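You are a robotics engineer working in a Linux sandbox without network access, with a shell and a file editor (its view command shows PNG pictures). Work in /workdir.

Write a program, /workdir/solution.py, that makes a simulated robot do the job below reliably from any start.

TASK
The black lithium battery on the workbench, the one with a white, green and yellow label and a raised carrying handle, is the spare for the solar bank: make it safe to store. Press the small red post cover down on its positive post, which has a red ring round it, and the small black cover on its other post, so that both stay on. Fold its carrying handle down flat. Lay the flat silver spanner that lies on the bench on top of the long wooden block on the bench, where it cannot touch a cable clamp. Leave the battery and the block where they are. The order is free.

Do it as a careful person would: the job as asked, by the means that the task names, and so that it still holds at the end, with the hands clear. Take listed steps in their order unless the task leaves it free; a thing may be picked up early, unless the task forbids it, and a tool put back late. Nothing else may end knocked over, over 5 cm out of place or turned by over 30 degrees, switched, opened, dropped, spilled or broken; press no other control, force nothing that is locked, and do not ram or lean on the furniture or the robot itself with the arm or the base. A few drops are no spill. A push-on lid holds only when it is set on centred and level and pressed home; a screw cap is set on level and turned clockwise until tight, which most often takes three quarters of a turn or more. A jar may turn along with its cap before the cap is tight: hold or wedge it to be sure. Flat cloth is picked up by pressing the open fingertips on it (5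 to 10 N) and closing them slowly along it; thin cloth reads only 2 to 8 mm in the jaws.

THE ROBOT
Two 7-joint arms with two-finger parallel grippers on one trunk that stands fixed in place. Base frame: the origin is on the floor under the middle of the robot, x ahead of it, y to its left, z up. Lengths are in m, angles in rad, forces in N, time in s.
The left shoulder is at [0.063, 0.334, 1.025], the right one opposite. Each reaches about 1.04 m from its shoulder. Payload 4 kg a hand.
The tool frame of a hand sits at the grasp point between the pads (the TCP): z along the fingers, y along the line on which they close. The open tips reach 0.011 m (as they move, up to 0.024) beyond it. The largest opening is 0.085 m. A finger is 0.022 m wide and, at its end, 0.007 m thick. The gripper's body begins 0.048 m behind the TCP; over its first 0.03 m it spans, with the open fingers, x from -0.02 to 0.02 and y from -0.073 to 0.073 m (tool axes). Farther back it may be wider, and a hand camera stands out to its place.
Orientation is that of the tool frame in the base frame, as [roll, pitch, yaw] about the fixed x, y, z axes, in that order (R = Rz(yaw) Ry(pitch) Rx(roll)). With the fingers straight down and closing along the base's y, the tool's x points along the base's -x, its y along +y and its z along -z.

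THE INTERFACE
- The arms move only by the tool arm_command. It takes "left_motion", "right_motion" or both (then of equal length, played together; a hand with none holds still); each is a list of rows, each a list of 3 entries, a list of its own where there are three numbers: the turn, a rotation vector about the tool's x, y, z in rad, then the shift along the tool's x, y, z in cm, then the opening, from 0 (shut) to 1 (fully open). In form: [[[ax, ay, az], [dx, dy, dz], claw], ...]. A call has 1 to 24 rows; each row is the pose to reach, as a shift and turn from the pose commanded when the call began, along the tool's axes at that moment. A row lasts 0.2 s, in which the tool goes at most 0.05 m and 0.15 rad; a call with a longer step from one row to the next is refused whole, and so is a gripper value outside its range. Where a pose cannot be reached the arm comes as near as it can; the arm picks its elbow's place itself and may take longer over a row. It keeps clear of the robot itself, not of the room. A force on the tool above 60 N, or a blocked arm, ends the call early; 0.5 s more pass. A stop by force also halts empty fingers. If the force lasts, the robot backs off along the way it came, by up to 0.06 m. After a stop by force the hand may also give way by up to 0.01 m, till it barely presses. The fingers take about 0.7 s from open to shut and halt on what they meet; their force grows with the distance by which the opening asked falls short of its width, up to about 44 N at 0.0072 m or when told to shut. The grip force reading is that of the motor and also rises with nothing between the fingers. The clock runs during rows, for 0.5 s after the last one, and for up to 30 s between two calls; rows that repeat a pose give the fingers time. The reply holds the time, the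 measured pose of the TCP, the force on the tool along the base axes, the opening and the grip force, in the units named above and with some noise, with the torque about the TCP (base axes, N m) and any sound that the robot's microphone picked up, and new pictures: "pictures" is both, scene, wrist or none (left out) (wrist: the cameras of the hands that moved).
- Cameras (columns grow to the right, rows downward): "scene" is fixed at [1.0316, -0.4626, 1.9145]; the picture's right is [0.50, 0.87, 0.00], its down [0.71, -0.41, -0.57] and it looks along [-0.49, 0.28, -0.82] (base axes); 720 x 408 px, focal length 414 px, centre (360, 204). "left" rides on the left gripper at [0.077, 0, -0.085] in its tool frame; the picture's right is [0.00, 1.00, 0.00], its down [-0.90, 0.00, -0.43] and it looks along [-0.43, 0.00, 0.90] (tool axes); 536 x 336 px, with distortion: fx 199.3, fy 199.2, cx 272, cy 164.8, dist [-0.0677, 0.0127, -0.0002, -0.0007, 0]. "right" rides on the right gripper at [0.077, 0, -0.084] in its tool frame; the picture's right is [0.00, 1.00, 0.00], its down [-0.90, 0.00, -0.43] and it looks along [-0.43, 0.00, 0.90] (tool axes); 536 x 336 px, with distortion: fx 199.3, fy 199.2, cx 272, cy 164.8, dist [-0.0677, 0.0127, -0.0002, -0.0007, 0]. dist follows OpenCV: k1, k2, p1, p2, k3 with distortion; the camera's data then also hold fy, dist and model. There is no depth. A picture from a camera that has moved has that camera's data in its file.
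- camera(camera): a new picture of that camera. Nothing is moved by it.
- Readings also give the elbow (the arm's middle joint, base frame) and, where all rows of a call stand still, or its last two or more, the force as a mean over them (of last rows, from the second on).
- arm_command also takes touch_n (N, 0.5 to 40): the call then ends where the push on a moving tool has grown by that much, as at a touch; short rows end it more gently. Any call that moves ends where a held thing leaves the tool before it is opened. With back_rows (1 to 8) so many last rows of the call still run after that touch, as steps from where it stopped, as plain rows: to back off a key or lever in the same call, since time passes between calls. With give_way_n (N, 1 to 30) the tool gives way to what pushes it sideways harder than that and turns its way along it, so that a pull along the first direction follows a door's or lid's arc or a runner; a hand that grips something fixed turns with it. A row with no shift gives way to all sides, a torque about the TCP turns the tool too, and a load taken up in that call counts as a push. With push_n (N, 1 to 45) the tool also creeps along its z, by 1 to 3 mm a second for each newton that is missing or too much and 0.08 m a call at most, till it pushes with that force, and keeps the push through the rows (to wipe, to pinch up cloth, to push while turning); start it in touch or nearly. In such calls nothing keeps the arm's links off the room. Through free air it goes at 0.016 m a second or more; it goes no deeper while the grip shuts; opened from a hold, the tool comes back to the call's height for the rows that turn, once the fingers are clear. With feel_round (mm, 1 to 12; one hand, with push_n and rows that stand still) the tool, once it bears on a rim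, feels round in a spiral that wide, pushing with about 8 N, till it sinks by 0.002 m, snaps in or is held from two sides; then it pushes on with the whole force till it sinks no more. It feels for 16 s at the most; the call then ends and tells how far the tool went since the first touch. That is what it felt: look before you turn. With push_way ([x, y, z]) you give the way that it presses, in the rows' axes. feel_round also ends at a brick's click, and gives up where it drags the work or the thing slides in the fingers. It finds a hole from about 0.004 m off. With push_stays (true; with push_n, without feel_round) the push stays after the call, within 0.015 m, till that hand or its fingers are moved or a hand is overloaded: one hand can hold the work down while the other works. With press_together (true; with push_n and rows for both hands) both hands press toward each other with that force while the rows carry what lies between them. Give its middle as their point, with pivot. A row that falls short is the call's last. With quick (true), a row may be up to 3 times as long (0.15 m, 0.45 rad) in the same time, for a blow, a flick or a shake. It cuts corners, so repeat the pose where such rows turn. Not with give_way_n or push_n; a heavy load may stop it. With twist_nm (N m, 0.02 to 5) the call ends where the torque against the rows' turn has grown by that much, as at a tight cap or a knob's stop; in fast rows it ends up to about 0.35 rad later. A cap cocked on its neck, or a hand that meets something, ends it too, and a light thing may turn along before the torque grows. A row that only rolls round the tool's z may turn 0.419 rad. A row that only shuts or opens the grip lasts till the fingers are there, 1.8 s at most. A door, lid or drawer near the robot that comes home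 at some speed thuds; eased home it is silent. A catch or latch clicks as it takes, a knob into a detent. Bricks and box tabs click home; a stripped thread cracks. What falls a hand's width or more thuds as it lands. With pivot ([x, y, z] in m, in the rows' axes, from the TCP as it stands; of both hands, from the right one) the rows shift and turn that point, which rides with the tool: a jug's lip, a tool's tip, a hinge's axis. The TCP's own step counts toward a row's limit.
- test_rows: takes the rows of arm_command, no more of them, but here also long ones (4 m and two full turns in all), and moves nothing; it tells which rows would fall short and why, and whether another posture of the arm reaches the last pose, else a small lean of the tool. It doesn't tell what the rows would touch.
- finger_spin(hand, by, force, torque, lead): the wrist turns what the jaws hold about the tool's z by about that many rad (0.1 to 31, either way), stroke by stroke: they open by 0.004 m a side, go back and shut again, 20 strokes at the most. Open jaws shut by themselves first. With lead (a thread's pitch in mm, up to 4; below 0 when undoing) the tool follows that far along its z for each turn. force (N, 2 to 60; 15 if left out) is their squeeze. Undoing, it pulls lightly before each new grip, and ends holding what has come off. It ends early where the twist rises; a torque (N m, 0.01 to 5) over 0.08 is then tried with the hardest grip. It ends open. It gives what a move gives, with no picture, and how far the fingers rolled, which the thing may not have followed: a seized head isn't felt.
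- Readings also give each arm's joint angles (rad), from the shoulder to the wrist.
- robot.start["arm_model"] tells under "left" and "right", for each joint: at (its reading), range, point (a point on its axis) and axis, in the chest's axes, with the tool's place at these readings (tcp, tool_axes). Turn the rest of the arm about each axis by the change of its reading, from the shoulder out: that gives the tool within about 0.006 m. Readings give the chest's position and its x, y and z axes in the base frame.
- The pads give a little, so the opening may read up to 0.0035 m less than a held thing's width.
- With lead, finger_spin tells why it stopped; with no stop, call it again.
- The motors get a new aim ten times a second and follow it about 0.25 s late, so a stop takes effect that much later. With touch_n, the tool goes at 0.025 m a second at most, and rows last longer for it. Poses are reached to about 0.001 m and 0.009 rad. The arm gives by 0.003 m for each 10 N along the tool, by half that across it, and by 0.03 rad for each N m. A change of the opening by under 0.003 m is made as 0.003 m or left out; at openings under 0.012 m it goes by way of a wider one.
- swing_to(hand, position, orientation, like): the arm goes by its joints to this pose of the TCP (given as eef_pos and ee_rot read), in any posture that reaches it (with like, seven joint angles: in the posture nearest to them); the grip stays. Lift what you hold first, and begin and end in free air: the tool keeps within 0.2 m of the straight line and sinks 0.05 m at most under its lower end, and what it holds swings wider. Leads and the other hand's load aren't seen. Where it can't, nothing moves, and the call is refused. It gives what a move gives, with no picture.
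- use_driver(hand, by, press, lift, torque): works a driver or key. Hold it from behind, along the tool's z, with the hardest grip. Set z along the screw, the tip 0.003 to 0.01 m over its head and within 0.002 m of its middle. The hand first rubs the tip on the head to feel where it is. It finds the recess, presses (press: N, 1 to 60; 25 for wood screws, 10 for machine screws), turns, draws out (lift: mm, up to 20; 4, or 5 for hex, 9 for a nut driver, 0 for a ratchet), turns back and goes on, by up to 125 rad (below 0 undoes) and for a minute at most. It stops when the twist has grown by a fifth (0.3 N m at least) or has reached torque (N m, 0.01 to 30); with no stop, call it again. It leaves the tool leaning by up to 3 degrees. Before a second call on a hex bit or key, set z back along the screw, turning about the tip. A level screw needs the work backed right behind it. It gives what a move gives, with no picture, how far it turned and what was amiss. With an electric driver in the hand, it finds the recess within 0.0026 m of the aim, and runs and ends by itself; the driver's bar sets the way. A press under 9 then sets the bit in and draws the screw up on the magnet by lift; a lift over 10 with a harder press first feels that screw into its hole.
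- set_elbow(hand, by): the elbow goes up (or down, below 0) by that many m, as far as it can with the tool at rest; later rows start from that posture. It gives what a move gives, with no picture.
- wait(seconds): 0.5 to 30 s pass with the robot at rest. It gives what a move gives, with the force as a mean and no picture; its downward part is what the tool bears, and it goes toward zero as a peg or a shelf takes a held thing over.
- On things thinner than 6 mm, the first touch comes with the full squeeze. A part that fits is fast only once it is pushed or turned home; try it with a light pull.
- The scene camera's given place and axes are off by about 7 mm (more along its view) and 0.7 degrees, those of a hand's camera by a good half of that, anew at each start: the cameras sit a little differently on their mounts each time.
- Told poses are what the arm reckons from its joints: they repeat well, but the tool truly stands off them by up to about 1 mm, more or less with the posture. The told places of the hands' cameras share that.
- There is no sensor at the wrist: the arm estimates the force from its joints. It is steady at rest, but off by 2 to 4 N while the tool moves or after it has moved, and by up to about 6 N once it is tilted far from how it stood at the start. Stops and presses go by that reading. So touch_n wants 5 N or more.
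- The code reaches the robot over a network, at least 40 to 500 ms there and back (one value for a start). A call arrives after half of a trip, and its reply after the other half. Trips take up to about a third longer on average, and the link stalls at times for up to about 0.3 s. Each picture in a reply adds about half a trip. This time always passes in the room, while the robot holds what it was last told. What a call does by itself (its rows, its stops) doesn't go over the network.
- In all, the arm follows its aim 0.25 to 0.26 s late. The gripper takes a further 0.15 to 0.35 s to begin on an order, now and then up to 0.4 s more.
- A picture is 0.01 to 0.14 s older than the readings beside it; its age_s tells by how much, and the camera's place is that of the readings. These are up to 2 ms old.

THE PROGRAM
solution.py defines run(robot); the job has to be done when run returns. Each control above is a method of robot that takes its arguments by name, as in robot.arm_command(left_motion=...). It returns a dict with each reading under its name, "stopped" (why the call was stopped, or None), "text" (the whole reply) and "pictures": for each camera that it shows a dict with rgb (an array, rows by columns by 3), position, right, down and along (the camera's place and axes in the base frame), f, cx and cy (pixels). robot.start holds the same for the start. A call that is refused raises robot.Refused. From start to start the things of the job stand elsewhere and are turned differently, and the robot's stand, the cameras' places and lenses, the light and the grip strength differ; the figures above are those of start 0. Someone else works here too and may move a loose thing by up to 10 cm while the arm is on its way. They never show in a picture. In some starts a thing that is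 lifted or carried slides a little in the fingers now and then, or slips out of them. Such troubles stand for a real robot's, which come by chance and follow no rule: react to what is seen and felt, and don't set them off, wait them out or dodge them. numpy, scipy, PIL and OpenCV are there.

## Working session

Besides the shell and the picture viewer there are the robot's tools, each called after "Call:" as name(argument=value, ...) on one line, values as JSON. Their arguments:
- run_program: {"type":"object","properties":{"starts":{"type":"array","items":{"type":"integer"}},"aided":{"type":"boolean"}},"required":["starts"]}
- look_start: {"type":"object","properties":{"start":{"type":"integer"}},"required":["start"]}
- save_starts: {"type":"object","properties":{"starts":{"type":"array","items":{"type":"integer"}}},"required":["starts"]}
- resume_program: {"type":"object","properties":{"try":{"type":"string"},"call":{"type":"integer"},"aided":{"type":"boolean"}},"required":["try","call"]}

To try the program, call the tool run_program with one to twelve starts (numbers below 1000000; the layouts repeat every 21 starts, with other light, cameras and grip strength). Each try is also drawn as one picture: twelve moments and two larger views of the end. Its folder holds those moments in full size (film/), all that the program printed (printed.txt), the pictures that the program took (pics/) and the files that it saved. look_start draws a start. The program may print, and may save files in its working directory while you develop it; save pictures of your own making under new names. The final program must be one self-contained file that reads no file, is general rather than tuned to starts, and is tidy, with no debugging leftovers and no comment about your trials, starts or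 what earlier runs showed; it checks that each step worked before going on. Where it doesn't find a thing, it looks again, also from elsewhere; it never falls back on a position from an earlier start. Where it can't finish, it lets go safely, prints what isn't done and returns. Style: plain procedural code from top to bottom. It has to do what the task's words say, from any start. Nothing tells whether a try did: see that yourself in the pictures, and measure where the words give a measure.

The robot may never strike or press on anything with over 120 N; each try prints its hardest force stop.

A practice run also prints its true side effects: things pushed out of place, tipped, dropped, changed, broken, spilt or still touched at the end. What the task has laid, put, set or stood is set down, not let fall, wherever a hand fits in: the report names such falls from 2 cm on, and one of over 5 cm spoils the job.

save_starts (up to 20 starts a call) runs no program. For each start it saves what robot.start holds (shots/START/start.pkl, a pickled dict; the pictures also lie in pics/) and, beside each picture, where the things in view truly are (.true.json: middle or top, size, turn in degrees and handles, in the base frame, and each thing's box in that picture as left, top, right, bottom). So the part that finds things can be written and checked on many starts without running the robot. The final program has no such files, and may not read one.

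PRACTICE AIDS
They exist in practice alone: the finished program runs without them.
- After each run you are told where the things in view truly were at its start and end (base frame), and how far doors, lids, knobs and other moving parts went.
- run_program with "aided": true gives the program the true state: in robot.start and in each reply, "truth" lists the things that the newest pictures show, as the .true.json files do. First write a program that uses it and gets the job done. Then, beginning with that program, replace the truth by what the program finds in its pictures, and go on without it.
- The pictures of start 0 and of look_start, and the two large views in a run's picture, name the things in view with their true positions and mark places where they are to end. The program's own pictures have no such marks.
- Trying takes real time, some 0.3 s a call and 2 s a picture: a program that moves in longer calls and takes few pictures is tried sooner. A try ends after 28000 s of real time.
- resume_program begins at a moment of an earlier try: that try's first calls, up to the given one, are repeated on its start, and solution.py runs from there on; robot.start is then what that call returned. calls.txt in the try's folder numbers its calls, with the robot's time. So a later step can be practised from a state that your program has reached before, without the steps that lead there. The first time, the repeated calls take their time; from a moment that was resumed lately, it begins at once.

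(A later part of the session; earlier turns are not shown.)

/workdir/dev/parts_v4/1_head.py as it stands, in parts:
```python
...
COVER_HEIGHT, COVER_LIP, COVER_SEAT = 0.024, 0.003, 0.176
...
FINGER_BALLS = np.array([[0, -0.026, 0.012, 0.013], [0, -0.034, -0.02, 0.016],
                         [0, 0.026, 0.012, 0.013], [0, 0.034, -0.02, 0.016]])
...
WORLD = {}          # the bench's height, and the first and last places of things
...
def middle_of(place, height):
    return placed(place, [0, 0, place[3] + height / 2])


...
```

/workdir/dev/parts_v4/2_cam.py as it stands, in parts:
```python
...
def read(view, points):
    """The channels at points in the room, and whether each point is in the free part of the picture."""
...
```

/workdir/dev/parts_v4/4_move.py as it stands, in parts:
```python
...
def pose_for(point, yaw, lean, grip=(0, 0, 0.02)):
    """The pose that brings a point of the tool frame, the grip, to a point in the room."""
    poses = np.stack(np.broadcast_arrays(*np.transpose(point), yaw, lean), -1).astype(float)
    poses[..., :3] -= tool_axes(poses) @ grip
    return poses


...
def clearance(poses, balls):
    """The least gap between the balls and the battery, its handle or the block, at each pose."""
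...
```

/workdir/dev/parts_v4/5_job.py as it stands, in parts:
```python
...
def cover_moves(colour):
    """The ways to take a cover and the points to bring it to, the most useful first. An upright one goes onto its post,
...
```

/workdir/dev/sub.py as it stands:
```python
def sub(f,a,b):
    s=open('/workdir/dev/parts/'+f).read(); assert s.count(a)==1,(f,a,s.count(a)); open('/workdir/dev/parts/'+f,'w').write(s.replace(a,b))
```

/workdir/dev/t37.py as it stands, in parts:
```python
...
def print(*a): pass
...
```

```bash
cd /workdir && cat dev/parts/5_job.py; cat dev/t10.py; cat dev/exp4.py; cat dev/sumr.py
```

```text
# ---------------------------------------------------------------- picking up and setting down

def unchanged(name, known):
    change = WORLD[name] - known
    turn = wrapped(change[2], np.pi if name == "spanner" else 2 * np.pi)
    return np.linalg.norm(change[:2]) < 0.012 and abs(turn) < 0.2 and not change[3:].any()


def seen_closely(name, views):
    """Fits a loose thing to close pictures; tells whether it lies where and how it was known to."""
    known = WORLD[name]
    MISSING.add(name)
    if name == "spanner":
        find(name, views, known, (0.3, 0.3))
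    else:
        place = cover_posture(views, name, known) if len(views) > 1 and known[3] == 0 else known
        quality, place = fit_cover(views[-1:], name, place)
        print("  close", place.round(4), "%.2f" % quality)  # DEV
        if quality > 0.55:
            WORLD[name] = place
            MISSING.discard(name)
    return name not in MISSING and unchanged(name, known)


def pick_up(robot, name, hand, pose):
    """Comes down over a thing, looking on the way, feels for the bench and shuts on it.
    Returns the thing's middle in the tool frame, or None if the hand is still empty."""
    gap, claw = (0.0005, 0.42) if name == "spanner" else (0.004, 0.6)
    if WORLD[name][3] == BATTERY_SIZE[2]:
        gap = BUTTON_CLEARANCE
    yaw, lean = pose[3:]
    if not travel(robot, hand, within_reach(hand, pose + 0.12 * UP)):
        return None
    set_claw(robot, hand, claw)
    views = []
    for above in (0.12, 0.035):
        if not move(robot, hand, pose + above * UP, touch_n=10):
            return None
        views.append(look(robot, hand))
        if not seen_closely(name, views):
            return None
        if name == "spanner" or WORLD[name][4] == np.pi / 2:
            yaw += wrapped(WORLD[name][2] - yaw, np.pi / 2)
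        pose = pose_for(middle_of(WORLD[name], HEIGHTS[name]), yaw, lean)
    move(robot, hand, pose + 0.035 * UP)
    centre(robot, hand, pose)
    if WORLD[name][3] == 0:
        touched = lower(robot, hand, lowest_tip(hand) - WORLD["bench"] + 0.016, 6)
        print("  touch", touched, "%.4f" % lowest_tip(hand), (measured(hand) - pose).round(4))  # DEV
        if not touched or abs(lowest_tip(hand) - WORLD["bench"]) > 0.007:
            return None
        WORLD["felt bench"] = lowest_tip(hand)
    floor = WORLD["felt bench"] + WORLD[name][3]
    growth = tip_reach(WIDTHS[name]) - tip_reach(READINGS[hand + "_opening"])
    lower(robot, hand, lowest_tip(hand) - floor - gap - growth, 8)
    set_claw(robot, hand, 0.0)
    MISSING.add(name)
    if not holds(hand, name):
        set_claw(robot, hand, claw)
        return None
    grip = (np.r_[WORLD[name][:2], floor + HEIGHTS[name] / 2] - measured(hand)[:3]) @ tool_axes(AIMS[hand]) * [1, 0, 1]
    HELD[hand] = name
    print("  grip", grip.round(4))  # DEV
    return grip


def let_go(robot, hand, height):
    set_claw(robot, hand, min(READINGS[hand + "_opening"] / 0.085 + 0.17, 1.0))
    move(robot, hand, AIMS[hand] + height * UP, step=0.015)


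def set_down(robot, hand, pose):
    """Lowers what the hand holds till it touches, and lets go. Tells whether it was held till then."""
    if not travel(robot, hand, pose + 0.04 * UP) or hand not in HELD:
        return False
    move(robot, hand, pose - 0.02 * UP, step=0.004, touch_n=6)
    print("  set down", bool(READINGS["stopped"]), hand in HELD, (measured(hand) - pose).round(4))  # DEV
    if not READINGS["stopped"] or hand not in HELD:
        return False
    shift(robot, hand, 0.0005 * UP[:3], 0.004)
    let_go(robot, hand, 0.08)
    return True


def put_back(robot):
    """Sets whatever the hands still hold down where it first lay, directly or by way of the resting pose,
    or else beneath the hand."""
    for hand, name in list(HELD.items()):
        first, (yaw, lean) = WORLD[name + " at first"], AIMS[hand][3:]
        yaw += wrapped(first[2] - yaw, np.pi) * (name == "spanner")
        pose = within_reach(hand, pose_for(middle_of(first, HEIGHTS[name]), yaw, lean))
        set_down(robot, hand, pose)
        if hand in HELD:
            park(robot, hand)
            set_down(robot, hand, pose)
        if hand in HELD:
            lower(robot, hand, lowest_tip(hand) - WORLD["bench"] + 0.016, 6)
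            let_go(robot, hand, 0.08)


# ---------------------------------------------------------------- the spanner

def spanner_on_block():
    """Tells whether the spanner was last seen lying on the block's top from end to end."""
    reach = SPANNER_LENGTH / 2 - 0.006
    ends = local(WORLD["block"], placed(WORLD["spanner"], [[-reach, 0, 0], [reach, 0, 0]]))
    print("  ends", WORLD["spanner"][3], ends[:, :2].round(3).tolist())  # DEV
    return WORLD["spanner"][3] == BLOCK_SIZE[2] and (abs(ends[:, :2]) < BLOCK_SIZE[:2] / 2 - [0, 0.01]).all()


def drag_clear(robot):
    """Slides the spanner a little under the shut fingertips:
    away from the block and the battery, and toward where it first lay."""
    top = middle_of(WORLD["spanner"], 2 * SPANNER_HEIGHT)
    goals = circle(top, 0.04, 16)[0]
    room = np.minimum(clearance(pose_for(goals, WORLD["spanner"][2], 0), SPANNER_BALLS), 0.06)
    goal = goals[np.argmax(room - 0.3 * np.linalg.norm(goals - placed(WORLD["spanner at first"], [0, 0, 0]), axis=1))]
    chosen = plan(top, [(ANY_WAY, 0)], goal, ANY_WAY)
    MISSING.add("spanner")
    if chosen is None:
        return
    hand, (yaw, lean) = chosen[0], chosen[1][3:]
    pose = pose_for(top, yaw, lean, fingertip(lean))
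    if travel(robot, hand, pose + 0.07 * UP):
        set_claw(robot, hand, 0.0)
        if lower(robot, hand, 0.09, 6) and measured(hand)[2] < pose[2] + 0.015:
            shift(robot, hand, goal - top, 0.004, push_n=8, push_way=downward(hand))
        print("  dragged", (goal - top).round(3), (measured(hand) - pose).round(4))  # DEV
        move(robot, hand, AIMS[hand] + 0.07 * UP)


def move_spanner(robot, laid):
    """Lays the spanner along the block, till it is seen there after it has been laid.
    If it has been laid already, it is looked at again first."""
    if laid:
        MISSING.add("spanner")
    for _ in range(ATTEMPTS):
        if not locate(robot, "spanner") or not locate(robot, "block"):
            return False
        if laid and spanner_on_block():
            return True
        known, grip = WORLD["spanner"].copy(), None
        goal = np.r_[WORLD["block"][:2], WORLD["felt bench"] + BLOCK_SIZE[2] + SPANNER_HEIGHT / 2]
        ways = [(known[2] + EITHER_WAY, 0)]
        chosen = plan(middle_of(known, SPANNER_HEIGHT), ways, goal, WORLD["block"][2] + EITHER_WAY)
        if chosen is not None:
            hand, source, target = chosen
            grip = pick_up(robot, "spanner", hand, source)
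        laid = grip is not None and set_down(robot, hand, pose_for(goal, *target[3:], grip))
        if laid or HELD:
            MISSING.add("block")
            put_back(robot)
        elif "spanner" not in MISSING and unchanged("spanner", known):
            drag_clear(robot)
    return False


# ---------------------------------------------------------------- the handle

def battery_in(view, parts):
    """The battery's place as parts of it show in a close picture, or None if it isn't where it was known to be."""
    quality, place = fit_battery([view], WORLD["battery"], parts, False)
    print("  battery close", ((place - WORLD["battery"]) * 1000).round(1), "%.2f" % quality)  # DEV
    if quality > 0.2 and np.linalg.norm(place - WORLD["battery"]) < 0.008:
        return place
    MISSING.add("battery")
    return None


def handle_bar(angle):
    """The middle of the handle's bar, at angles from flat."""
    arm = HANDLE_LENGTH * np.stack([-np.cos(angle), 0 * angle, np.sin(angle)], -1)
    return placed(WORLD["battery"], HANDLE_PIVOT + arm) + [0, 0, WORLD["felt bench"] - WORLD["bench"]]


def fold_handle(robot):
    """Leads the bar over with the side of the shut fingers, away from the display and its button,
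    and presses it down with their tips. The height at which they stop tells whether it lies flat."""
    for _ in range(ATTEMPTS // 2):
        if not locate(robot, "battery"):
            return False
        yaws = WORLD["battery"][2] + EITHER_WAY
        WORLD["avoid handle"] = False
        chosen = plan(handle_bar(2.0), [(yaws, 0)], handle_bar(0.3), yaws)
        WORLD["avoid handle"] = True
        if chosen is None:
            return False
        hand, (yaw, lean) = chosen[0], chosen[1][3:]
        beside = (-(0.011 + HANDLE_RADIUS) * np.cos(yaw - yaws[0]), 0, tip_reach(0) - 0.008)
        beneath = (0, 0, tip_reach(0) + HANDLE_RADIUS)
        travel(robot, hand, pose_for(handle_bar(2.0), yaw, lean, beside) + 0.06 * UP)
        set_claw(robot, hand, 0.0)
        if battery_in(look(robot, hand), battery_marks()) is None:
            continue
        pushing = pose_for(handle_bar(np.linspace(2.0, 0.55, 16)), yaw, lean, beside)
        pressing = pose_for(handle_bar(np.linspace(0.9, -0.2, 18)), yaw, lean, beneath)
        if move(robot, hand, pushing[0], touch_n=10):
            follow(robot, hand, pushing[1:], touch_n=12)
            move(robot, hand, raised(AIMS[hand], pressing[0, 2]), step=0.01)
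            move(robot, hand, pressing[0], step=0.01)
            follow(robot, hand, pressing[1:], touch_n=12)
        excess = measured(hand)[2] - pose_for(handle_bar(0.0), yaw, lean, beneath)[2]
        print("  handle excess %.4f" % excess, READINGS[hand + "_ft_force"])  # DEV
        move(robot, hand, raised(AIMS[hand], WORLD["bench"] + 0.31))
        if abs(excess) < 0.004:
            WORLD["avoid handle"] = False
            return True
    return False


# ---------------------------------------------------------------- the covers

def snapped():
    return "snap" in READINGS["text"]


def press_home(robot, hand, post):
    """Presses firmly on a cover with the shut fingers. Tells whether they stop at the height of a seated cover."""
    yaw, lean = AIMS[hand][3:]
    pose = pose_for(np.r_[post[:2], WORLD["felt bench"] + COVER_SEAT + COVER_HEIGHT], yaw, lean, fingertip(lean))
    set_claw(robot, hand, 0.0)
    move(robot, hand, pose + 0.022 * UP, step=0.01)
    lower(robot, hand, 0.066, 30, step=0.003)
    excess = measured(hand)[2] - pose[2]
    print("  top %.4f" % excess, READINGS[hand + "_ft_force"])  # DEV
    move(robot, hand, pose + 0.022 * UP, step=0.01)
    return -0.004 < excess < 0.003


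def fit_on_post(robot, colour, hand, pose, grip):
    """Carries a cover over its post, looks for the post's exact place, feels the cover onto it and presses it on.
    A cover that leaves the fingers just over the post may have landed on it, so the press follows then too."""
    yaw, lean = pose[3:]
    post = placed(WORLD["battery"], POST_TOPS[colour])
    if not travel(robot, hand, within_reach(hand, pose_for(post, yaw, lean, grip + [0, 0, 0.057]))):
        return False
    place = battery_in(look(robot, hand), post_outline(colour))
    if place is None or hand not in HELD:
        return False
    post = placed(place, POST_TOPS[colour])
    seated = pose_for(np.r_[post[:2], WORLD["felt bench"] + COVER_SEAT + COVER_HEIGHT / 2], yaw, lean, grip)
    if not move(robot, hand, seated + 0.025 * UP, step=0.01) and hand in HELD:
        return False
    centre(robot, hand, seated)
    if hand in HELD:
        lower(robot, hand, measured(hand)[2] - seated[2] + 0.002, 5, step=0.002)
    print("  first touch", (measured(hand) - seated).round(4), READINGS[hand + "_ft_force"])  # DEV
    if hand in HELD and measured(hand)[2] - seated[2] > 0.008:
        stay(robot, hand, 4, push_n=12, feel_round=4, push_way=downward(hand))
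        print("  felt", (measured(hand) - seated).round(4), READINGS[hand + "_ft_force"])  # DEV
    if hand in HELD and not snapped():
        lower(robot, hand, measured(hand)[2] - seated[2] + 0.01, 24, step=0.002)
    miss = measured(hand) - seated
    print("  pressed", miss.round(4), READINGS[hand + "_ft_force"])  # DEV
    if hand in HELD and not snapped() and (not -0.004 < miss[2] < 0.008 or np.linalg.norm(miss[:2]) > 0.006):
        return False
    let_go(robot, hand, 0.04)
    return press_home(robot, hand, post)


def cover_moves(colour):
    """The ways to take a cover and the points to bring it to, the most useful first. An upright one goes onto its post,
    and a fallen one is stood up on a spot that is known to be free; or else it goes there as it is, to gain room."""
    place, post = WORLD[colour], placed(WORLD["battery"], POST_TOPS[colour])
    yaw, tilt = place[[2, 4]]
    gone = [name for name in WIDTHS if name in WORLD and distance(WORLD[name], WORLD[name + " at first"]) > 0.1]
    spots = [middle_of(WORLD[name + " at first"], COVER_HEIGHT) for name in dict.fromkeys([colour] + gone)]
    as_it_is = [(yaw + np.arange(4) * np.pi / 2 if tilt == np.pi / 2 else ANY_WAY, 0)]
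    turning = [(ANY_WAY if tilt == np.pi else [yaw + turn], angle) for turn, angle in ((0, 1.05), (np.pi, -1.05))]
    useful = [(as_it_is, post)] if tilt == 0 else [(turning, spot) for spot in spots]
    return useful + [(as_it_is, spot) for spot in spots if distance(spot, place) > 0.05]


def cover_post(robot, colour):
    """Moves a cover till it is seated on its post. Poses that didn't work are shunned in the next attempts."""
    shunned = []
    for _ in range(ATTEMPTS):
        if not locate(robot, "battery") or not locate(robot, colour):
            return False
        for ways, goal in cover_moves(colour):
            chosen = plan(middle_of(WORLD[colour], COVER_HEIGHT), ways, goal, ANY_WAY, shunned[-2:])
            if chosen is not None:
                break
        if chosen is None:
            MISSING.add(colour)
            continue
        hand, source, target = chosen
        grip = pick_up(robot, colour, hand, source)
        if grip is None:
            shunned.append(source)
        elif goal[2] < WORLD["bench"] + COVER_SEAT:
            set_down(robot, hand, pose_for(goal, *target[3:], grip))
        elif fit_on_post(robot, colour, hand, target, grip):
            return True
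        if HELD:
            shunned.append(target)
            put_back(robot)
    return False


# ---------------------------------------------------------------- the job

def get_bearings(robot):
    """Looks over the bench, sets the cameras right and finds what it can. Tells whether the battery was found."""
    for record in (WORLD, HELD):
        record.clear()
    MISSING.update(BOXES, WIDTHS)
    READINGS.update(robot.start)
    for hand in SIDES:
        MOUNTS[hand], CLAWS[hand], AIMS[hand] = np.zeros(6), 1.0, np.r_[READINGS[hand + "_eef_pos"], 0, 0]
    views = [make_view(hand, robot.start) for hand in SIDES]
    for hand in SIDES:
        swing_to_rest(robot, hand)
    views += survey(robot)
    calibrate(views)
    FIRST_VIEWS[:] = views
    print("  bench %.4f" % WORLD["bench"])  # DEV
    WORLD.update({"felt bench": WORLD["bench"], "avoid handle": True})
    if not find("battery", views) and not locate(robot, "battery"):
        return False
    for name in ("block", "spanner", "black", "red"):
        find(name, views)
    return True


def clear_hands(robot):
    for hand in SIDES:
        park(robot, hand)
    for hand in SIDES:
        move(robot, hand, np.r_[robot.start[hand + "_eef_pos"], 0, 0.3])


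def worked(robot, step, *details):
    """Runs a step and tells how it went. A refused call ends the step, with the hands emptied."""
    try:
        return step(robot, *details)
    except robot.Refused:
        put_back(robot)
        return False


def run(robot):
    if not worked(robot, get_bearings):
        print("Not done: the battery was not found, so nothing was touched.")
        return
    spanner = worked(robot, move_spanner, False)
    handle = worked(robot, fold_handle)
    black = worked(robot, cover_post, "black")
    red = worked(robot, cover_post, "red")
    spanner = spanner and worked(robot, move_spanner, True)
    worked(robot, clear_hands)
    checks = {"the spanner is not on the block": spanner, "the handle is not flat": handle,
              "the black cover is not on its post": black, "the red cover is not on its post": red}
    undone = [shortfall for shortfall, done in checks.items() if not done]
    print("Not done: " + "; ".join(undone) + "." if undone else "Done.")
import sys,glob,pickle,time,numpy as np
src=''.join(open('/workdir/dev/parts/'+f).read() for f in ('1_head.py','2_cam.py','3_find.py'))
exec(src)
SURV=sorted(glob.glob('/workdir/runs/006_*')+glob.glob('/workdir/runs/007_*'))
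np.set_printoptions(precision=3,suppress=True,linewidth=200)
P=print
buf=[]
def print(*a): buf.append(' '.join(map(str,a)))
for d in SURV[int(sys.argv[1])::2]:
    WORLD.clear(); MOUNTS.update(left=np.zeros(6),right=np.zeros(6))
    V=[];T={}
    for e in pickle.load(open(d+'/log.pkl','rb')):
        r=e['r']
        for t in r.get('truth') or []: T.setdefault(t['name'],t)
        for h in (('left','right') if e['tag']=='start' else (e['hand'],)):
            if h in ('left','right') and 'pictures' in r: V.append(make_view(h,r))
    t=time.time(); calibrate(V); s='%s'%(d[-2:])
    for n,tn in (('battery','lithium battery'),('block','long wood block'),('spanner','spanner'),('red','red post cover'),('black','black post cover')):
        buf.clear(); ok=find(n,V)
        if n=='battery': sc=' '.join('%.2f'%np.prod(list(map(float,b.split()[-2:]))) for b in buf)+' y%.3f'%wrapped(WORLD[n][2]-np.radians(T[tn]['yaw']))
        elif n=='block': sc=buf[-1].split(']',1)[1].strip()
        elif n=='spanner': sc='%.2f'%max(map(float,buf[0].split('[')[-1].strip(']').split()))
        else: sc=buf[0].split(']',1)[1].strip()
        s+=' | %s %s'%(np.round((WORLD[n][:2]-T[tn]['centre'][:2])*1000).astype(int) if ok else None, sc)
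    P(s.replace('0.','.'),'%.0fs'%(time.time()-t))


# EXPERIMENT: lay the red cover on its side close to the battery, then fit it
def _carry(robot, colour, ways, goal, yaws):
    for _ in range(4):
        locate(robot, colour)
        chosen = plan(middle_of(WORLD[colour], COVER_HEIGHT), ways(), goal, yaws)
        if chosen is None: print("no plan for set-up"); return None
        hand, source, target = chosen
        grip = pick_up(robot, colour, hand, source)
        if grip is not None:
            ok = set_down(robot, hand, pose_for(goal, *target[3:], grip)); put_back(robot)
            if ok: return target[3]
def _run(robot):
    get_bearings(robot)
    move_spanner(robot, False); fold_handle(robot)
    rng = np.random.default_rng(int(WORLD["battery"][1] * 1e6) % 1000)
    free = middle_of(WORLD["spanner at first"], COVER_HEIGHT)
    yaw = _carry(robot, "red", lambda: [(ANY_WAY, 1.2)], free, ANY_WAY)
    if yaw is None:
        yaw = _carry(robot, "red", lambda: [(ANY_WAY, 0)], free, ANY_WAY)
        yaw = _carry(robot, "red", lambda: [(ANY_WAY, 1.2)], free, ANY_WAY)
    b = WORLD["battery"]
    side = np.sign(local(b, free)[1])
    tight = placed(b, [rng.uniform(-0.03, 0.03), side * 0.225, COVER_HEIGHT / 2])
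    quarter = rng.integers(4)
    _carry(robot, "red", lambda: [(WORLD["red"][2] + quarter * np.pi / 2 + np.zeros(1), 0)] if WORLD["red"][4] else [(ANY_WAY, 0)], tight, ANY_WAY)
    locate(robot, "red")
    print("set up", quarter, WORLD["red"].round(2), [(t["centre"], t["tilt"]) for t in READINGS["truth"] if "red post" in t["name"]])
    print("result", cover_post(robot, "red"))
    clear_hands(robot)
import sys,glob,re,pickle,os,numpy as np
for d in sorted(glob.glob('/workdir/runs/'+sys.argv[1])):
    O=open(d+'/out.txt').read().split('\n'); s=d.split('start')[1]+':'
    for l in O:
        m=re.match(r'\[(\d+)\]\s+(.*)',l)
        if not m: continue
        n,t=m.groups(); f=[float(x) for x in re.findall(r'-?\d+\.\d*(?:e-?\d+)?',t)]
        if t.startswith('plan'): s+=' P' if 'None' not in t else ' NOPLAN'
        elif t.startswith('close'): s+=' c%d'%(f[-1]*100) if f[-1]<0.75 else ''
        elif t.startswith('battery close'): s+=' B%d'%(f[-1]*100) if f[-1]<0.36 or np.hypot(*f[:2])>3 else ''
        elif t.startswith('touch False'): s+=' NOTOUCH'
        elif t.startswith('grip'): s+='g'
        elif t.startswith('set down'): s+=' down%.0f'%(f[2]*1e3) if 'True True' in t else ' DOWNFAIL'
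        elif t.startswith('ends'): s+=' e%.0f'%(max(abs(f[2]),abs(f[4]))*1e3)+('' if f[0]>0.03 else '!')
        elif t.startswith('handle excess'): s+=' h%.1f'%(f[0]*1e3)
        elif t.startswith('first touch'): s+=' t%.0f'%(f[2]*1e3)
        elif t.startswith('felt'): s+=' f%.0f'%(f[2]*1e3)
        elif t.startswith('top'): s+=' top%.1f'%(f[0]*1e3)
        elif 'left the tool' in t: s+=' SLIP@'+n
        elif t.startswith('TEXT heard'): s+=' <'+t[12:]+'>'
        elif t.startswith('TEXT') and 'head pan' not in t and 'since the first' not in t: s+=' [%s %s]'%(n,t[5:35])
        elif t.startswith('STOP') and 'sank' not in t: s+=' [%s %s]'%(n,t[5:90])
        elif t.startswith(('Done','Not done','Trace')): s+=' %s(%s)'%(t,n)
    print(s[:600])
```

```bash
cd /workdir && python3 - <<'E'
import sys; sys.path.insert(0,'dev')
from sub import sub
sub('dev/parts/5_job.py','''    spots = [middle_of(WORLD[name + " at first"], COVER_HEIGHT) for name in dict.fromkeys([colour] + gone)]
''','''    spots = [middle_of(WORLD[name + " at first"], COVER_HEIGHT) for name in dict.fromkeys([colour] + gone)]
    spots.sort(key=lambda spot: -min(clearance(pose_for(spot, 0, 0), FINGER_BALLS), 0.1))
''')
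E
cat dev/sub.py; grep -n "spots.sort" dev/parts/5_job.py; nproc; (python3 dev/t10.py 0 > /tmp/a0.txt 2>&1 & python3 dev/t10.py 1 > /tmp/a1.txt 2>&1; wait); cat /tmp/a0.txt /tmp/a1.txt
```

```text
def sub(f,a,b):
    s=open('/workdir/dev/parts/'+f).read(); assert s.count(a)==1,(f,a,s.count(a)); open('/workdir/dev/parts/'+f,'w').write(s.replace(a,b))
2
21 | [1 1] .31 .03 .02 y.009 | [-1  1] [.71 .52 .38] | [1 0] .90 | [0 1] [1.11 .33 .34] | [0 1] [.98 .14 .38] 19s
23 | [0 0] .29 .02 .02 y.001 | [-1  0] [.75 .48 .38] | [0 0] .87 | [0 0] [1.   .31 .34] | [1 0] [.81 .34 .3 ] 18s
25 | [-1 -1] .33 .03 .08 y-.000 | [-2  0] [.76 .5  .47] | [-1 -1] .88 | [-1 -1] [1.08 .37 .33] | [ 0 -2] [.99 .35 .31] 20s
27 | [-1  0] .24 .05 .02 y.007 | [0 0] [.67 .46 .52] | [ 2 -1] .89 | [1 0] [1.02 .33 .33] | [1 0] [ .94  .35 -.11] 18s
29 | [-2  0] .28 .04 .07 y.009 | [-1  1] [.73 .42 .43] | [-2  0] .88 | [-1  0] [.95 .33 .35] | [-1  0] [.8  .25 .34] 19s
31 | [-2  1] .32 .04 .04 y-.007 | [-2  1] [.67 .45 .48] | [-1 -1] .89 | [-1  0] [.98 .34 .34] | [-1  1] [.73 .31 .35] 18s
33 | [-1  0] .33 .02 .04 y.006 | [0 1] [.68 .43 .41] | [-2 -1] .89 | [-2  0] [.9  .28 .36] | [-1  0] [.9  .43 .33] 20s
35 | [0 1] .34 .02 .06 y.008 | [0 3] [.71 .4  .39] | [1 1] .88 | [0 1] [.97 .36 .34] | [1 1] [.96 .34 .26] 20s
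37 | [0 0] .33 .03 .03 y-.001 | [-2  2] [.74 .47 .59] | [0 1] .87 | [0 1] [1.07 .33 .34] | [1 0] [.84 .35 .27] 20s
39 | [0 0] .34 .02 .02 y.007 | [ 0 -1] [.71 .45 .56] | [ 0 -1] .88 | [ 0 -1] [1.11 .32 .34] | [1 0] [.97 .37 .08] 19s
41 | [-1 -1] .32 .07 .03 y.000 | [-1 -1] [.77 .46 .46] | [ 1 -1] .88 | [ 0 -1] [1.02 .34 .34] | [ 0 -1] [.93 .36 .27] 19s
22 | [-1  0] .38 .06 .04 y-.002 | [-1  1] [.78 .51 .46] | [1 0] .89 | [-1  0] [1.1  .33 .35] | [0 0] [ .96  .37 -.41] 18s
24 | [-2  1] .34 .03 .02 y.000 | [-2  1] [.66 .46 .45] | [-2  1] .88 | [-1  0] [1.02 .34 .32] | [0 2] [.84 .32 .28] 18s
26 | [-1  1] .35 .07 .04 y.001 | [-1  2] [.79 .51 .39] | [2 1] .85 | [0 1] [1.1  .32 .31] | [-1  1] [.98 .38 .24] 18s
28 | [-1  0] .38 .09 .08 y-.001 | [-2  1] [.73 .41 .5 ] | [-1  0] .90 | [-1 -1] [1.04 .36 .35] | [ 0 -1] [.75 .36 .25] 20s
30 | [ 0 -1] .32 .06 .02 y-.004 | [-1  0] [.72 .51 .53] | [ 1 -1] .80 | [ 0 -1] [.95 .37 .32] | [ 2 -1] [.77 .35 .33] 19s
32 | [-1  0] .30 .02 .02 y.001 | [-1  1] [.66 .41 .42] | [0 0] .89 | [0 1] [1.03 .31 .32] | [0 1] [1.01 .36 .14] 18s
34 | [-1 -1] .34 .03 .03 y.004 | [-1  0] [.68 .38 .44] | [-1  0] .89 | [-1 -1] [1.05 .35 .33] | [ 0 -2] [.89 .26 .36] 19s
36 | [-1 -1] .34 .08 .03 y-.000 | [-1  2] [.68 .47 .41] | [0 0] .89 | [0 0] [1.02 .33 .35] | [ 1 -1] [1.03 .21 .35] 19s
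38 | [ 0 -1] .35 .03 .04 y.001 | [-2  1] [.67 .51 .44] | [-2  0] .86 | [-1  0] [.98 .42 .37] | [ 0 -2] [1.01 .49 .41] 19s
40 | [0 0] .38 .09 .04 y-.003 | [1 0] [.74 .45 .45] | [1 0] .90 | [1 0] [1.06 .38 .34] | [1 0] [.81 .37 .31] 19sTraceback (most recent call last):
  File "<stdin>", line 3, in <module>
  File "/workdir/dev/sub.py", line 2, in sub
    s=open('/workdir/dev/parts/'+f).read(); assert s.count(a)==1,(f,a,s.count(a)); open('/workdir/dev/parts/'+f,'w').write(s.replace(a,b))
      ~~~~^^^^^^^^^^^^^^^^^^^^^^^^^
FileNotFoundError: [Errno 2] No such file or directory: '/workdir/dev/parts/dev/parts/5_job.py'
```

```bash
cd /workdir && python3 - <<'E'
import sys; sys.path.insert(0,'dev')
from sub import sub
sub('5_job.py','''    spots = [middle_of(WORLD[name + " at first"], COVER_HEIGHT) for name in dict.fromkeys([colour] + gone)]
''','''    spots = [middle_of(WORLD[name + " at first"], COVER_HEIGHT) for name in dict.fromkeys([colour] + gone)]
    spots.sort(key=lambda spot: -min(clearance(pose_for(spot, 0, 0), FINGER_BALLS), 0.1))
''')
E
grep -n "spots.sort" dev/parts/5_job.py
python3 - <<'E'
import numpy as np
src=''.join(open('/workdir/dev/parts/'+f).read() for f in ('1_head.py','2_cam.py','3_find.py','4_move.py','5_job.py'))
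exec(src)
WORLD.update({"bench":0.82,"felt bench":0.82,"avoid handle":False,"battery":np.array([0.6,0,0.0]),"block":np.array([0.6,0.5,0.])})
WORLD["red"]=np.array([0.6,0.23,0.3,0,np.pi/2]); WORLD["red at first"]=np.array([0.6,0.22,0,0,0.])
WORLD["black"]=np.array([0.65,-0.13,0,0,0.]); WORLD["black at first"]=np.array([0.5,-0.4,0,0,0.])
WORLD["spanner"]=np.array([0.6,0.5,0,0.038,0.]); WORLD["spanner at first"]=np.array([0.45,0.3,0,0,0.])
for w,g in cover_moves("red"): print(len(w), g)
E
cp -r dev/parts dev/parts_v5; python3 dev/build.py dev exp4.py
```

```text
268:    spots.sort(key=lambda spot: -min(clearance(pose_for(spot, 0, 0), FINGER_BALLS), 0.1))
2 [ 0.5   -0.4    0.832]
2 [0.45  0.3   0.832]
2 [0.6   0.22  0.832]
1 [ 0.5   -0.4    0.832]
1 [0.45  0.3   0.832]
1345 lines
```

Call:
run_program(starts=[80,59,62,70], aided=true)

```text
start 80: the program ran to its end; ended at 2580 s after 1317 calls; force stops 0; side effects: lithium red cover tipped; lithium red cover on the floor; picture: runs/024_start80/film.png
truly, at the start (base frame, m): lithium battery middle [0.429, 0.347, 0.917], turned -11.0 degrees; handle of battery zero four two one middle [0.417, 0.349, 1.056], turned to 90.0 degrees (shut 0.0, open 92.0); spanner middle [0.385, 0.029, 0.823], turned -96.0 degrees; long wood block middle [0.57, -0.294, 0.839], turned -15.0 degrees; gauge button of battery zero four two one middle [0.485, 0.373, 1.012], slid to -0.0 (shut 0.0, open 0.002)
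truly, at the end (base frame, m): lithium battery middle [0.429, 0.347, 0.917], turned -11.0 degrees; handle of battery zero four two one middle [0.378, 0.357, 1.016], turned to -0.0 degrees (shut 0.0, open 92.0); spanner middle [0.57, -0.294, 0.861], turned 164.0 degrees; long wood block middle [0.57, -0.294, 0.839], turned -15.0 degrees; gauge button of battery zero four two one middle [0.485, 0.373, 1.012], slid to -0.0 (shut 0.0, open 0.002)
truly, parts that move: handle of battery zero four two one turns from 0 (shut) to 92 (open) degrees: 90 at the start, -0 to 90 on the way, -0 at the end; gauge button of battery zero four two one slides from 0 (shut) to 2 (open) mm: -0 at the start, -0 to -0 on the way, -0 at the end; wing nut of the left red link clamp turns from 0 (shut) to 180 (open) degrees: 0 at the start, 0 to 0 on the way, 0 at the end; wing nut of the left black link clamp turns from 0 (shut) to 180 (open) degrees: 0 at the start, 0 to 0 on the way, 0 at the end; multimeter dial turns from -50 (shut) to 50 (open) degrees: 0 at the start, 0 to 0 on the way, 0 at the end; wing nut of the black inverter clamp turns from 0 (shut) to 180 (open) degrees: 0 at the start, 0 to 0 on the way, 0 at the end; wing nut of the right red link clamp turns from 0 (shut) to 180 (open) degrees: -0 at the start, -0 to -0 on the way, -0 at the end; wing nut of the right black link clamp turns from 0 (shut) to 180 (open) degrees: -0 at the start, -0 to -0 on the way, -0 at the end
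set up 1 [0.4  0.05 0.   0.   0.  ] []
result False
calls 1317 slips 3

start 59: the program ran to its end; ended at 476 s after 237 calls; force stops 0; side effects: lithium red cover tipped; picture: runs/024_start59/film.png
truly, at the start (base frame, m): lithium battery middle [0.429, 0.347, 0.917], turned -11.0 degrees; handle of battery zero four two one middle [0.417, 0.349, 1.056], turned to 90.0 degrees (shut 0.0, open 92.0); spanner middle [0.385, 0.028, 0.823], turned -96.0 degrees; long wood block middle [0.57, -0.294, 0.839], turned -15.0 degrees; gauge button of battery zero four two one middle [0.485, 0.373, 1.012], slid to -0.0 (shut 0.0, open 0.002); red post cover middle [0.49, 0.13, 0.832], turned -90.0 degrees
truly, at the end (base frame, m): lithium battery middle [0.429, 0.347, 0.917], turned -11.0 degrees; handle of battery zero four two one middle [0.378, 0.357, 1.016], turned to -0.0 degrees (shut 0.0, open 92.0); spanner middle [0.568, -0.292, 0.861], turned 164.0 degrees; long wood block middle [0.57, -0.294, 0.839], turned -15.0 degrees; gauge button of battery zero four two one middle [0.485, 0.373, 1.012], slid to -0.0 (shut 0.0, open 0.002); red post cover middle [0.382, 0.127, 0.832], turned -74.0 degrees
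truly, parts that move: handle of battery zero four two one turns from 0 (shut) to 92 (open) degrees: 90 at the start, -0 to 90 on the way, -0 at the end; gauge button of battery zero four two one slides from 0 (shut) to 2 (open) mm: -0 at the start, -0 to -0 on the way, -0 at the end; wing nut of the left red link clamp turns from 0 (shut) to 180 (open) degrees: 0 at the start, 0 to 0 on the way, 0 at the end; wing nut of the left black link clamp turns from 0 (shut) to 180 (open) degrees: 0 at the start, 0 to 0 on the way, 0 at the end; multimeter dial turns from -50 (shut) to 50 (open) degrees: 0 at the start, 0 to 0 on the way, 0 at the end; wing nut of the black inverter clamp turns from 0 (shut) to 180 (open) degrees: 0 at the start, 0 to 0 on the way, 0 at the end; wing nut of the right red link clamp turns from 0 (shut) to 180 (open) degrees: -0 at the start, -0 to -0 on the way, -0 at the end; wing nut of the right black link clamp turns from 0 (shut) to 180 (open) degrees: -0 at the start, -0 to -0 on the way, -0 at the end
set up 1 [0.38 0.13 0.   0.   0.  ] [([0.382, 0.127, 0.832], 91)]
result False
calls 237 slips 0

start 62: the program ran to its end; ended at 497 s after 239 calls; force stops 0; side effects: none; picture: runs/024_start62/film.png
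truly, at the start (base frame, m): lithium battery middle [0.56, 0.1, 0.917], turned 180.0 degrees; handle of battery zero four two one middle [0.572, 0.1, 1.056], turned to 90.0 degrees (shut 0.0, open 92.0); spanner middle [0.565, -0.242, 0.823], turned 9.0 degrees; long wood block middle [0.506, -0.428, 0.839], turned 179.0 degrees; gauge button of battery zero four two one middle [0.51, 0.064, 1.012], slid to -0.0 (shut 0.0, open 0.002)
truly, at the end (base frame, m): lithium battery middle [0.56, 0.1, 0.917], turned 180.0 degrees; handle of battery zero four two one middle [0.612, 0.1, 1.016], turned to -0.0 degrees (shut 0.0, open 92.0); spanner middle [0.506, -0.427, 0.861], turned -1.0 degrees; long wood block middle [0.506, -0.428, 0.839], turned 179.0 degrees; red post cover middle [0.504, -0.029, 1.008], turned -144.0 degrees; gauge button of battery zero four two one middle [0.51, 0.064, 1.012], slid to -0.0 (shut 0.0, open 0.002)
truly, parts that move: handle of battery zero four two one turns from 0 (shut) to 92 (open) degrees: 90 at the start, -0 to 90 on the way, -0 at the end; gauge button of battery zero four two one slides from 0 (shut) to 2 (open) mm: -0 at the start, -0 to -0 on the way, -0 at the end; wing nut of the left red link clamp turns from 0 (shut) to 180 (open) degrees: 0 at the start, 0 to 0 on the way, 0 at the end; multimeter dial turns from -50 (shut) to 50 (open) degrees: 0 at the start, 0 to 0 on the way, 0 at the end; wing nut of the left black link clamp turns from 0 (shut) to 180 (open) degrees: 0 at the start, 0 to 0 on the way, 0 at the end; wing nut of the black inverter clamp turns from 0 (shut) to 180 (open) degrees: 0 at the start, 0 to 0 on the way, 0 at the end; wing nut of the right red link clamp turns from 0 (shut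) to 180 (open) degrees: -0 at the start, -0 to -0 on the way, -0 at the end; right bench drawer slides from 0 (shut) to 360 (open) mm: 0 at the start, 0 to 0 on the way, 0 at the end
set up 3 [ 0.55 -0.13  0.    0.    0.  ] [([0.545, -0.125, 0.832], 91)]
result True
calls 239 slips 0

start 70: the program ran to its end; ended at 468 s after 234 calls; force stops 0; side effects: none; picture: runs/024_start70/film.png
truly, at the start (base frame, m): lithium battery middle [0.478, 0.1, 0.917], turned 178.0 degrees; handle of battery zero four two one middle [0.49, 0.099, 1.056], turned to 90.0 degrees (shut 0.0, open 92.0); spanner middle [0.438, -0.331, 0.823], turned 84.0 degrees; long wood block middle [0.465, -0.548, 0.839], turned 50.0 degrees; gauge button of battery zero four two one middle [0.427, 0.066, 1.012], slid to -0.0 (shut 0.0, open 0.002)
truly, at the end (base frame, m): lithium battery middle [0.478, 0.1, 0.917], turned 178.0 degrees; handle of battery zero four two one middle [0.53, 0.098, 1.016], turned to -0.0 degrees (shut 0.0, open 92.0); spanner middle [0.464, -0.546, 0.861], turned 50.0 degrees; long wood block middle [0.465, -0.548, 0.839], turned 50.0 degrees; gauge button of battery zero four two one middle [0.427, 0.066, 1.012], slid to -0.0 (shut 0.0, open 0.002); red post cover middle [0.418, -0.027, 1.008], turned 108.0 degrees
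truly, parts that move: handle of battery zero four two one turns from 0 (shut) to 92 (open) degrees: 90 at the start, -0 to 90 on the way, -0 at the end; gauge button of battery zero four two one slides from 0 (shut) to 2 (open) mm: -0 at the start, -0 to -0 on the way, -0 at the end; multimeter dial turns from -50 (shut) to 50 (open) degrees: 0 at the start, 0 to 0 on the way, 0 at the end; wing nut of the left red link clamp turns from 0 (shut) to 180 (open) degrees: 0 at the start, 0 to 0 on the way, 0 at the end; wing nut of the left black link clamp turns from 0 (shut) to 180 (open) degrees: 0 at the start, 0 to 0 on the way, 0 at the end; wing nut of the black inverter clamp turns from 0 (shut) to 180 (open) degrees: 0 at the start, 0 to 0 on the way, 0 at the end; wing nut of the right red link clamp turns from 0 (shut) to 180 (open) degrees: -0 at the start, -0 to -0 on the way, -0 at the end; wing nut of the right black link clamp turns from 0 (shut) to 180 (open) degrees: -0 at the start, -0 to -0 on the way, -0 at the end
set up 3 [ 0.48 -0.13  0.    0.    0.  ] [([0.479, -0.126, 0.832], 91)]
result True
calls 234 slips 0
```

```bash
cd /workdir && cat dev/o.sh; grep -v "^\[[0-9]*\]   \(blk\|cover\|spanner\|battery \[\|block\)" runs/024_start80/out.txt | cut -c1-220 | head -120
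```

```text
#!/bin/bash
# usage: o.sh run from to
awk -v a=${2:-0} -v b=${3:-9999} '/^\[[0-9]+\]/{n=substr($1,2)+0} n>=a && n<=b' /workdir/runs/$1/out.txt | grep -v "^ " | sed 's/  */ /g; s/ 0\. 0\. \]/]/; s/; the commanded pose.*//; s/array(//g; s/\b0\.\([0-9]\)/.\1/g' | cut -c1-150
[27]   bench 0.8186
[27]    blk 0.62 0.76 [ 0.569 -0.293  2.873]
[27]    blk 0.41 0.47 [ 0.576 -0.271  2.842]
[27]    blk 0.40 0.48 [ 0.562 -0.32   2.826]
[27]   plan -0.25 ['right', array([0.38, 0.03, 0.84, 1.46, 0.  ]), array([ 0.57, -0.29,  0.88, -0.27,  0.  ])]
[38]   touch True 0.8200 [-0.0006 -0.0013  0.0013  0.      0.    ]
[40]   grip [0.0011 0.     0.0216]
[42]   STOP stopped in row 10 (right hand): the held thing left the tool; the commanded pose is now the measured one
[51]   plan -0.21 ['right', array([ 0.47, -0.12,  0.84,  0.69,  0.  ]), array([ 0.57, -0.29,  0.88, -0.27,  0.  ])]
[62]   touch True 0.8197 [ 0.0009 -0.      0.0009  0.      0.    ]
[64]   grip [-0.0006 -0.      0.0225]
[67]   STOP stopped in row 8 (right hand): the held thing left the tool; the commanded pose is now the measured one
[67]   set down True False [ 0.0004 -0.      0.0093  0.      0.    ]
[77]   plan -1.31 ['right', array([ 0.57, -0.3 ,  0.88, -0.29,  0.  ]), array([ 0.57, -0.29,  0.88, -0.27,  0.  ])]
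[88]   grip [-0.0007  0.      0.0215]
[91]   set down True True [ 0.0001 -0.0003  0.      0.      0.    ]
[111]    blk 0.73 0.86 [ 0.571 -0.294  2.873]
[111]    blk 0.40 0.75 [ 0.582 -0.297  2.872]
[111]    blk 0.39 0.51 [ 0.578 -0.252  3.034]
[111]   ends 0.038 [[-0.081, -0.0], [0.08, -0.0]]
[111]   plan -0.16 ['left', array([ 0.44,  0.35,  1.08, -0.19,  0.  ]), array([ 0.37,  0.36,  1.05, -0.19,  0.  ])]
[117]   battery close [-0.4  0.4  0. ] 0.53
[122]   handle excess -0.0005 [0.2, 0.4, 1.6]
[123]   plan -1.26 ['left', array([ 0.49,  0.12,  0.85, -1.05, -0.4 ]), array([0.37, 0.03, 0.84, 0.  , 0.8 ])]
[128]   close [0.4903 0.1321 0.     0.     0.    ] 1.14
[130]   ways 0.10 [1.08 0.6  0.6  1.   1.   0.59 0.58 1.   1.  ]
[130]   close [0.4902 0.1321 0.     0.     0.    ] 1.03
[132]   touch True 0.8200 [ 0.0004  0.     -0.0057  0.      0.    ]
[134]   grip [0.0002 0.     0.02  ]
[136]   STOP stopped in row 13 (left hand): the held thing left the tool; the commanded pose is now the measured one
[136]   TEXT heard: thud
[137]   TEXT heard: thud, thud
[198]   plan -0.87 ['left', array([ 0.4 ,  0.05,  0.85, -0.7 , -0.15]), array([0.37, 0.03, 0.84, 0.  , 1.05])]
[206]   close [0.3927 0.0432 0.     0.     0.    ] 0.02
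[268]   plan -0.87 ['left', array([ 0.4 ,  0.05,  0.85, -0.7 , -0.15]), array([0.37, 0.03, 0.84, 0.  , 1.05])]
[276]   close [0.3983 0.0407 0.     0.     0.    ] 0.02
[338]   plan -0.87 ['left', array([ 0.4 ,  0.05,  0.85, -0.7 , -0.15]), array([0.37, 0.03, 0.84, 0.  , 1.05])]
[346]   close [0.3986 0.0486 0.     0.     0.    ] 0.01
[408]   plan -0.15 ['left', array([ 0.4 ,  0.05,  0.85, -0.7 ,  0.  ]), array([ 0.38,  0.03,  0.85, -0.7 ,  0.  ])]
[416]   close [0.3957 0.0454 0.     0.     0.    ] 0.02
[478]   plan -0.15 ['left', array([ 0.4 ,  0.05,  0.85, -0.7 ,  0.  ]), array([ 0.38,  0.03,  0.85, -0.7 ,  0.  ])]
[486]   close [0.3918 0.0471 0.     0.     0.    ] 0.03
[548]   plan -0.15 ['left', array([ 0.4 ,  0.05,  0.85, -0.7 ,  0.  ]), array([ 0.38,  0.03,  0.85, -0.7 ,  0.  ])]
[556]   close [0.3964 0.0471 0.     0.     0.    ] 0.02
[618]   plan -0.15 ['left', array([ 0.4 ,  0.05,  0.85, -0.7 ,  0.  ]), array([ 0.38,  0.03,  0.85, -0.7 ,  0.  ])]
[626]   close [0.3925 0.0541 0.     0.     0.    ] 0.02
[688]   plan -0.87 ['left', array([ 0.4 ,  0.05,  0.85, -0.7 , -0.15]), array([0.37, 0.03, 0.84, 0.  , 1.05])]
[696]   close [0.393  0.0427 0.     0.     0.    ] 0.02
[758]   plan -0.87 ['left', array([ 0.4 ,  0.05,  0.85, -0.7 , -0.15]), array([0.37, 0.03, 0.84, 0.  , 1.05])]
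[766]   close [0.396  0.0519 0.     0.     0.    ] 0.01
[828]   plan -0.87 ['left', array([ 0.4 ,  0.05,  0.85, -0.7 , -0.15]), array([0.37, 0.03, 0.84, 0.  , 1.05])]
[836]   close [0.3928 0.0413 0.     0.     0.    ] 0.01
[898]   plan -0.87 ['left', array([ 0.4 ,  0.05,  0.85, -0.7 , -0.15]), array([0.37, 0.03, 0.84, 0.  , 1.05])]
[906]   close [0.3925 0.0457 0.     0.     0.    ] 0.02
[968]   plan -0.69 ['left', array([ 0.4 ,  0.04,  0.85, -0.7 , -0.3 ]), array([ 0.36,  0.13,  0.85, -1.22, -0.3 ])]
[976]   close [0.3921 0.0417 0.     0.     0.    ] 0.02
[1038]   plan -0.69 ['left', array([ 0.4 ,  0.04,  0.85, -0.7 , -0.3 ]), array([ 0.36,  0.13,  0.85, -1.22, -0.3 ])]
[1046]   close [0.3941 0.044  0.     0.     0.    ] 0.02
[1108]   plan -0.69 ['left', array([ 0.4 ,  0.04,  0.85, -0.7 , -0.3 ]), array([ 0.36,  0.13,  0.85, -1.22, -0.3 ])]
[1116]   close [0.4032 0.0452 0.     0.     0.    ] 0.02
[1178]   plan -0.69 ['left', array([ 0.4 ,  0.04,  0.85, -0.7 , -0.3 ]), array([ 0.36,  0.13,  0.85, -1.22, -0.3 ])]
[1186]   close [0.4017 0.0365 0.     0.     0.    ] 0.02
[1248] set up 1 [0.4  0.05 0.   0.   0.  ] []
[1312] result False
```

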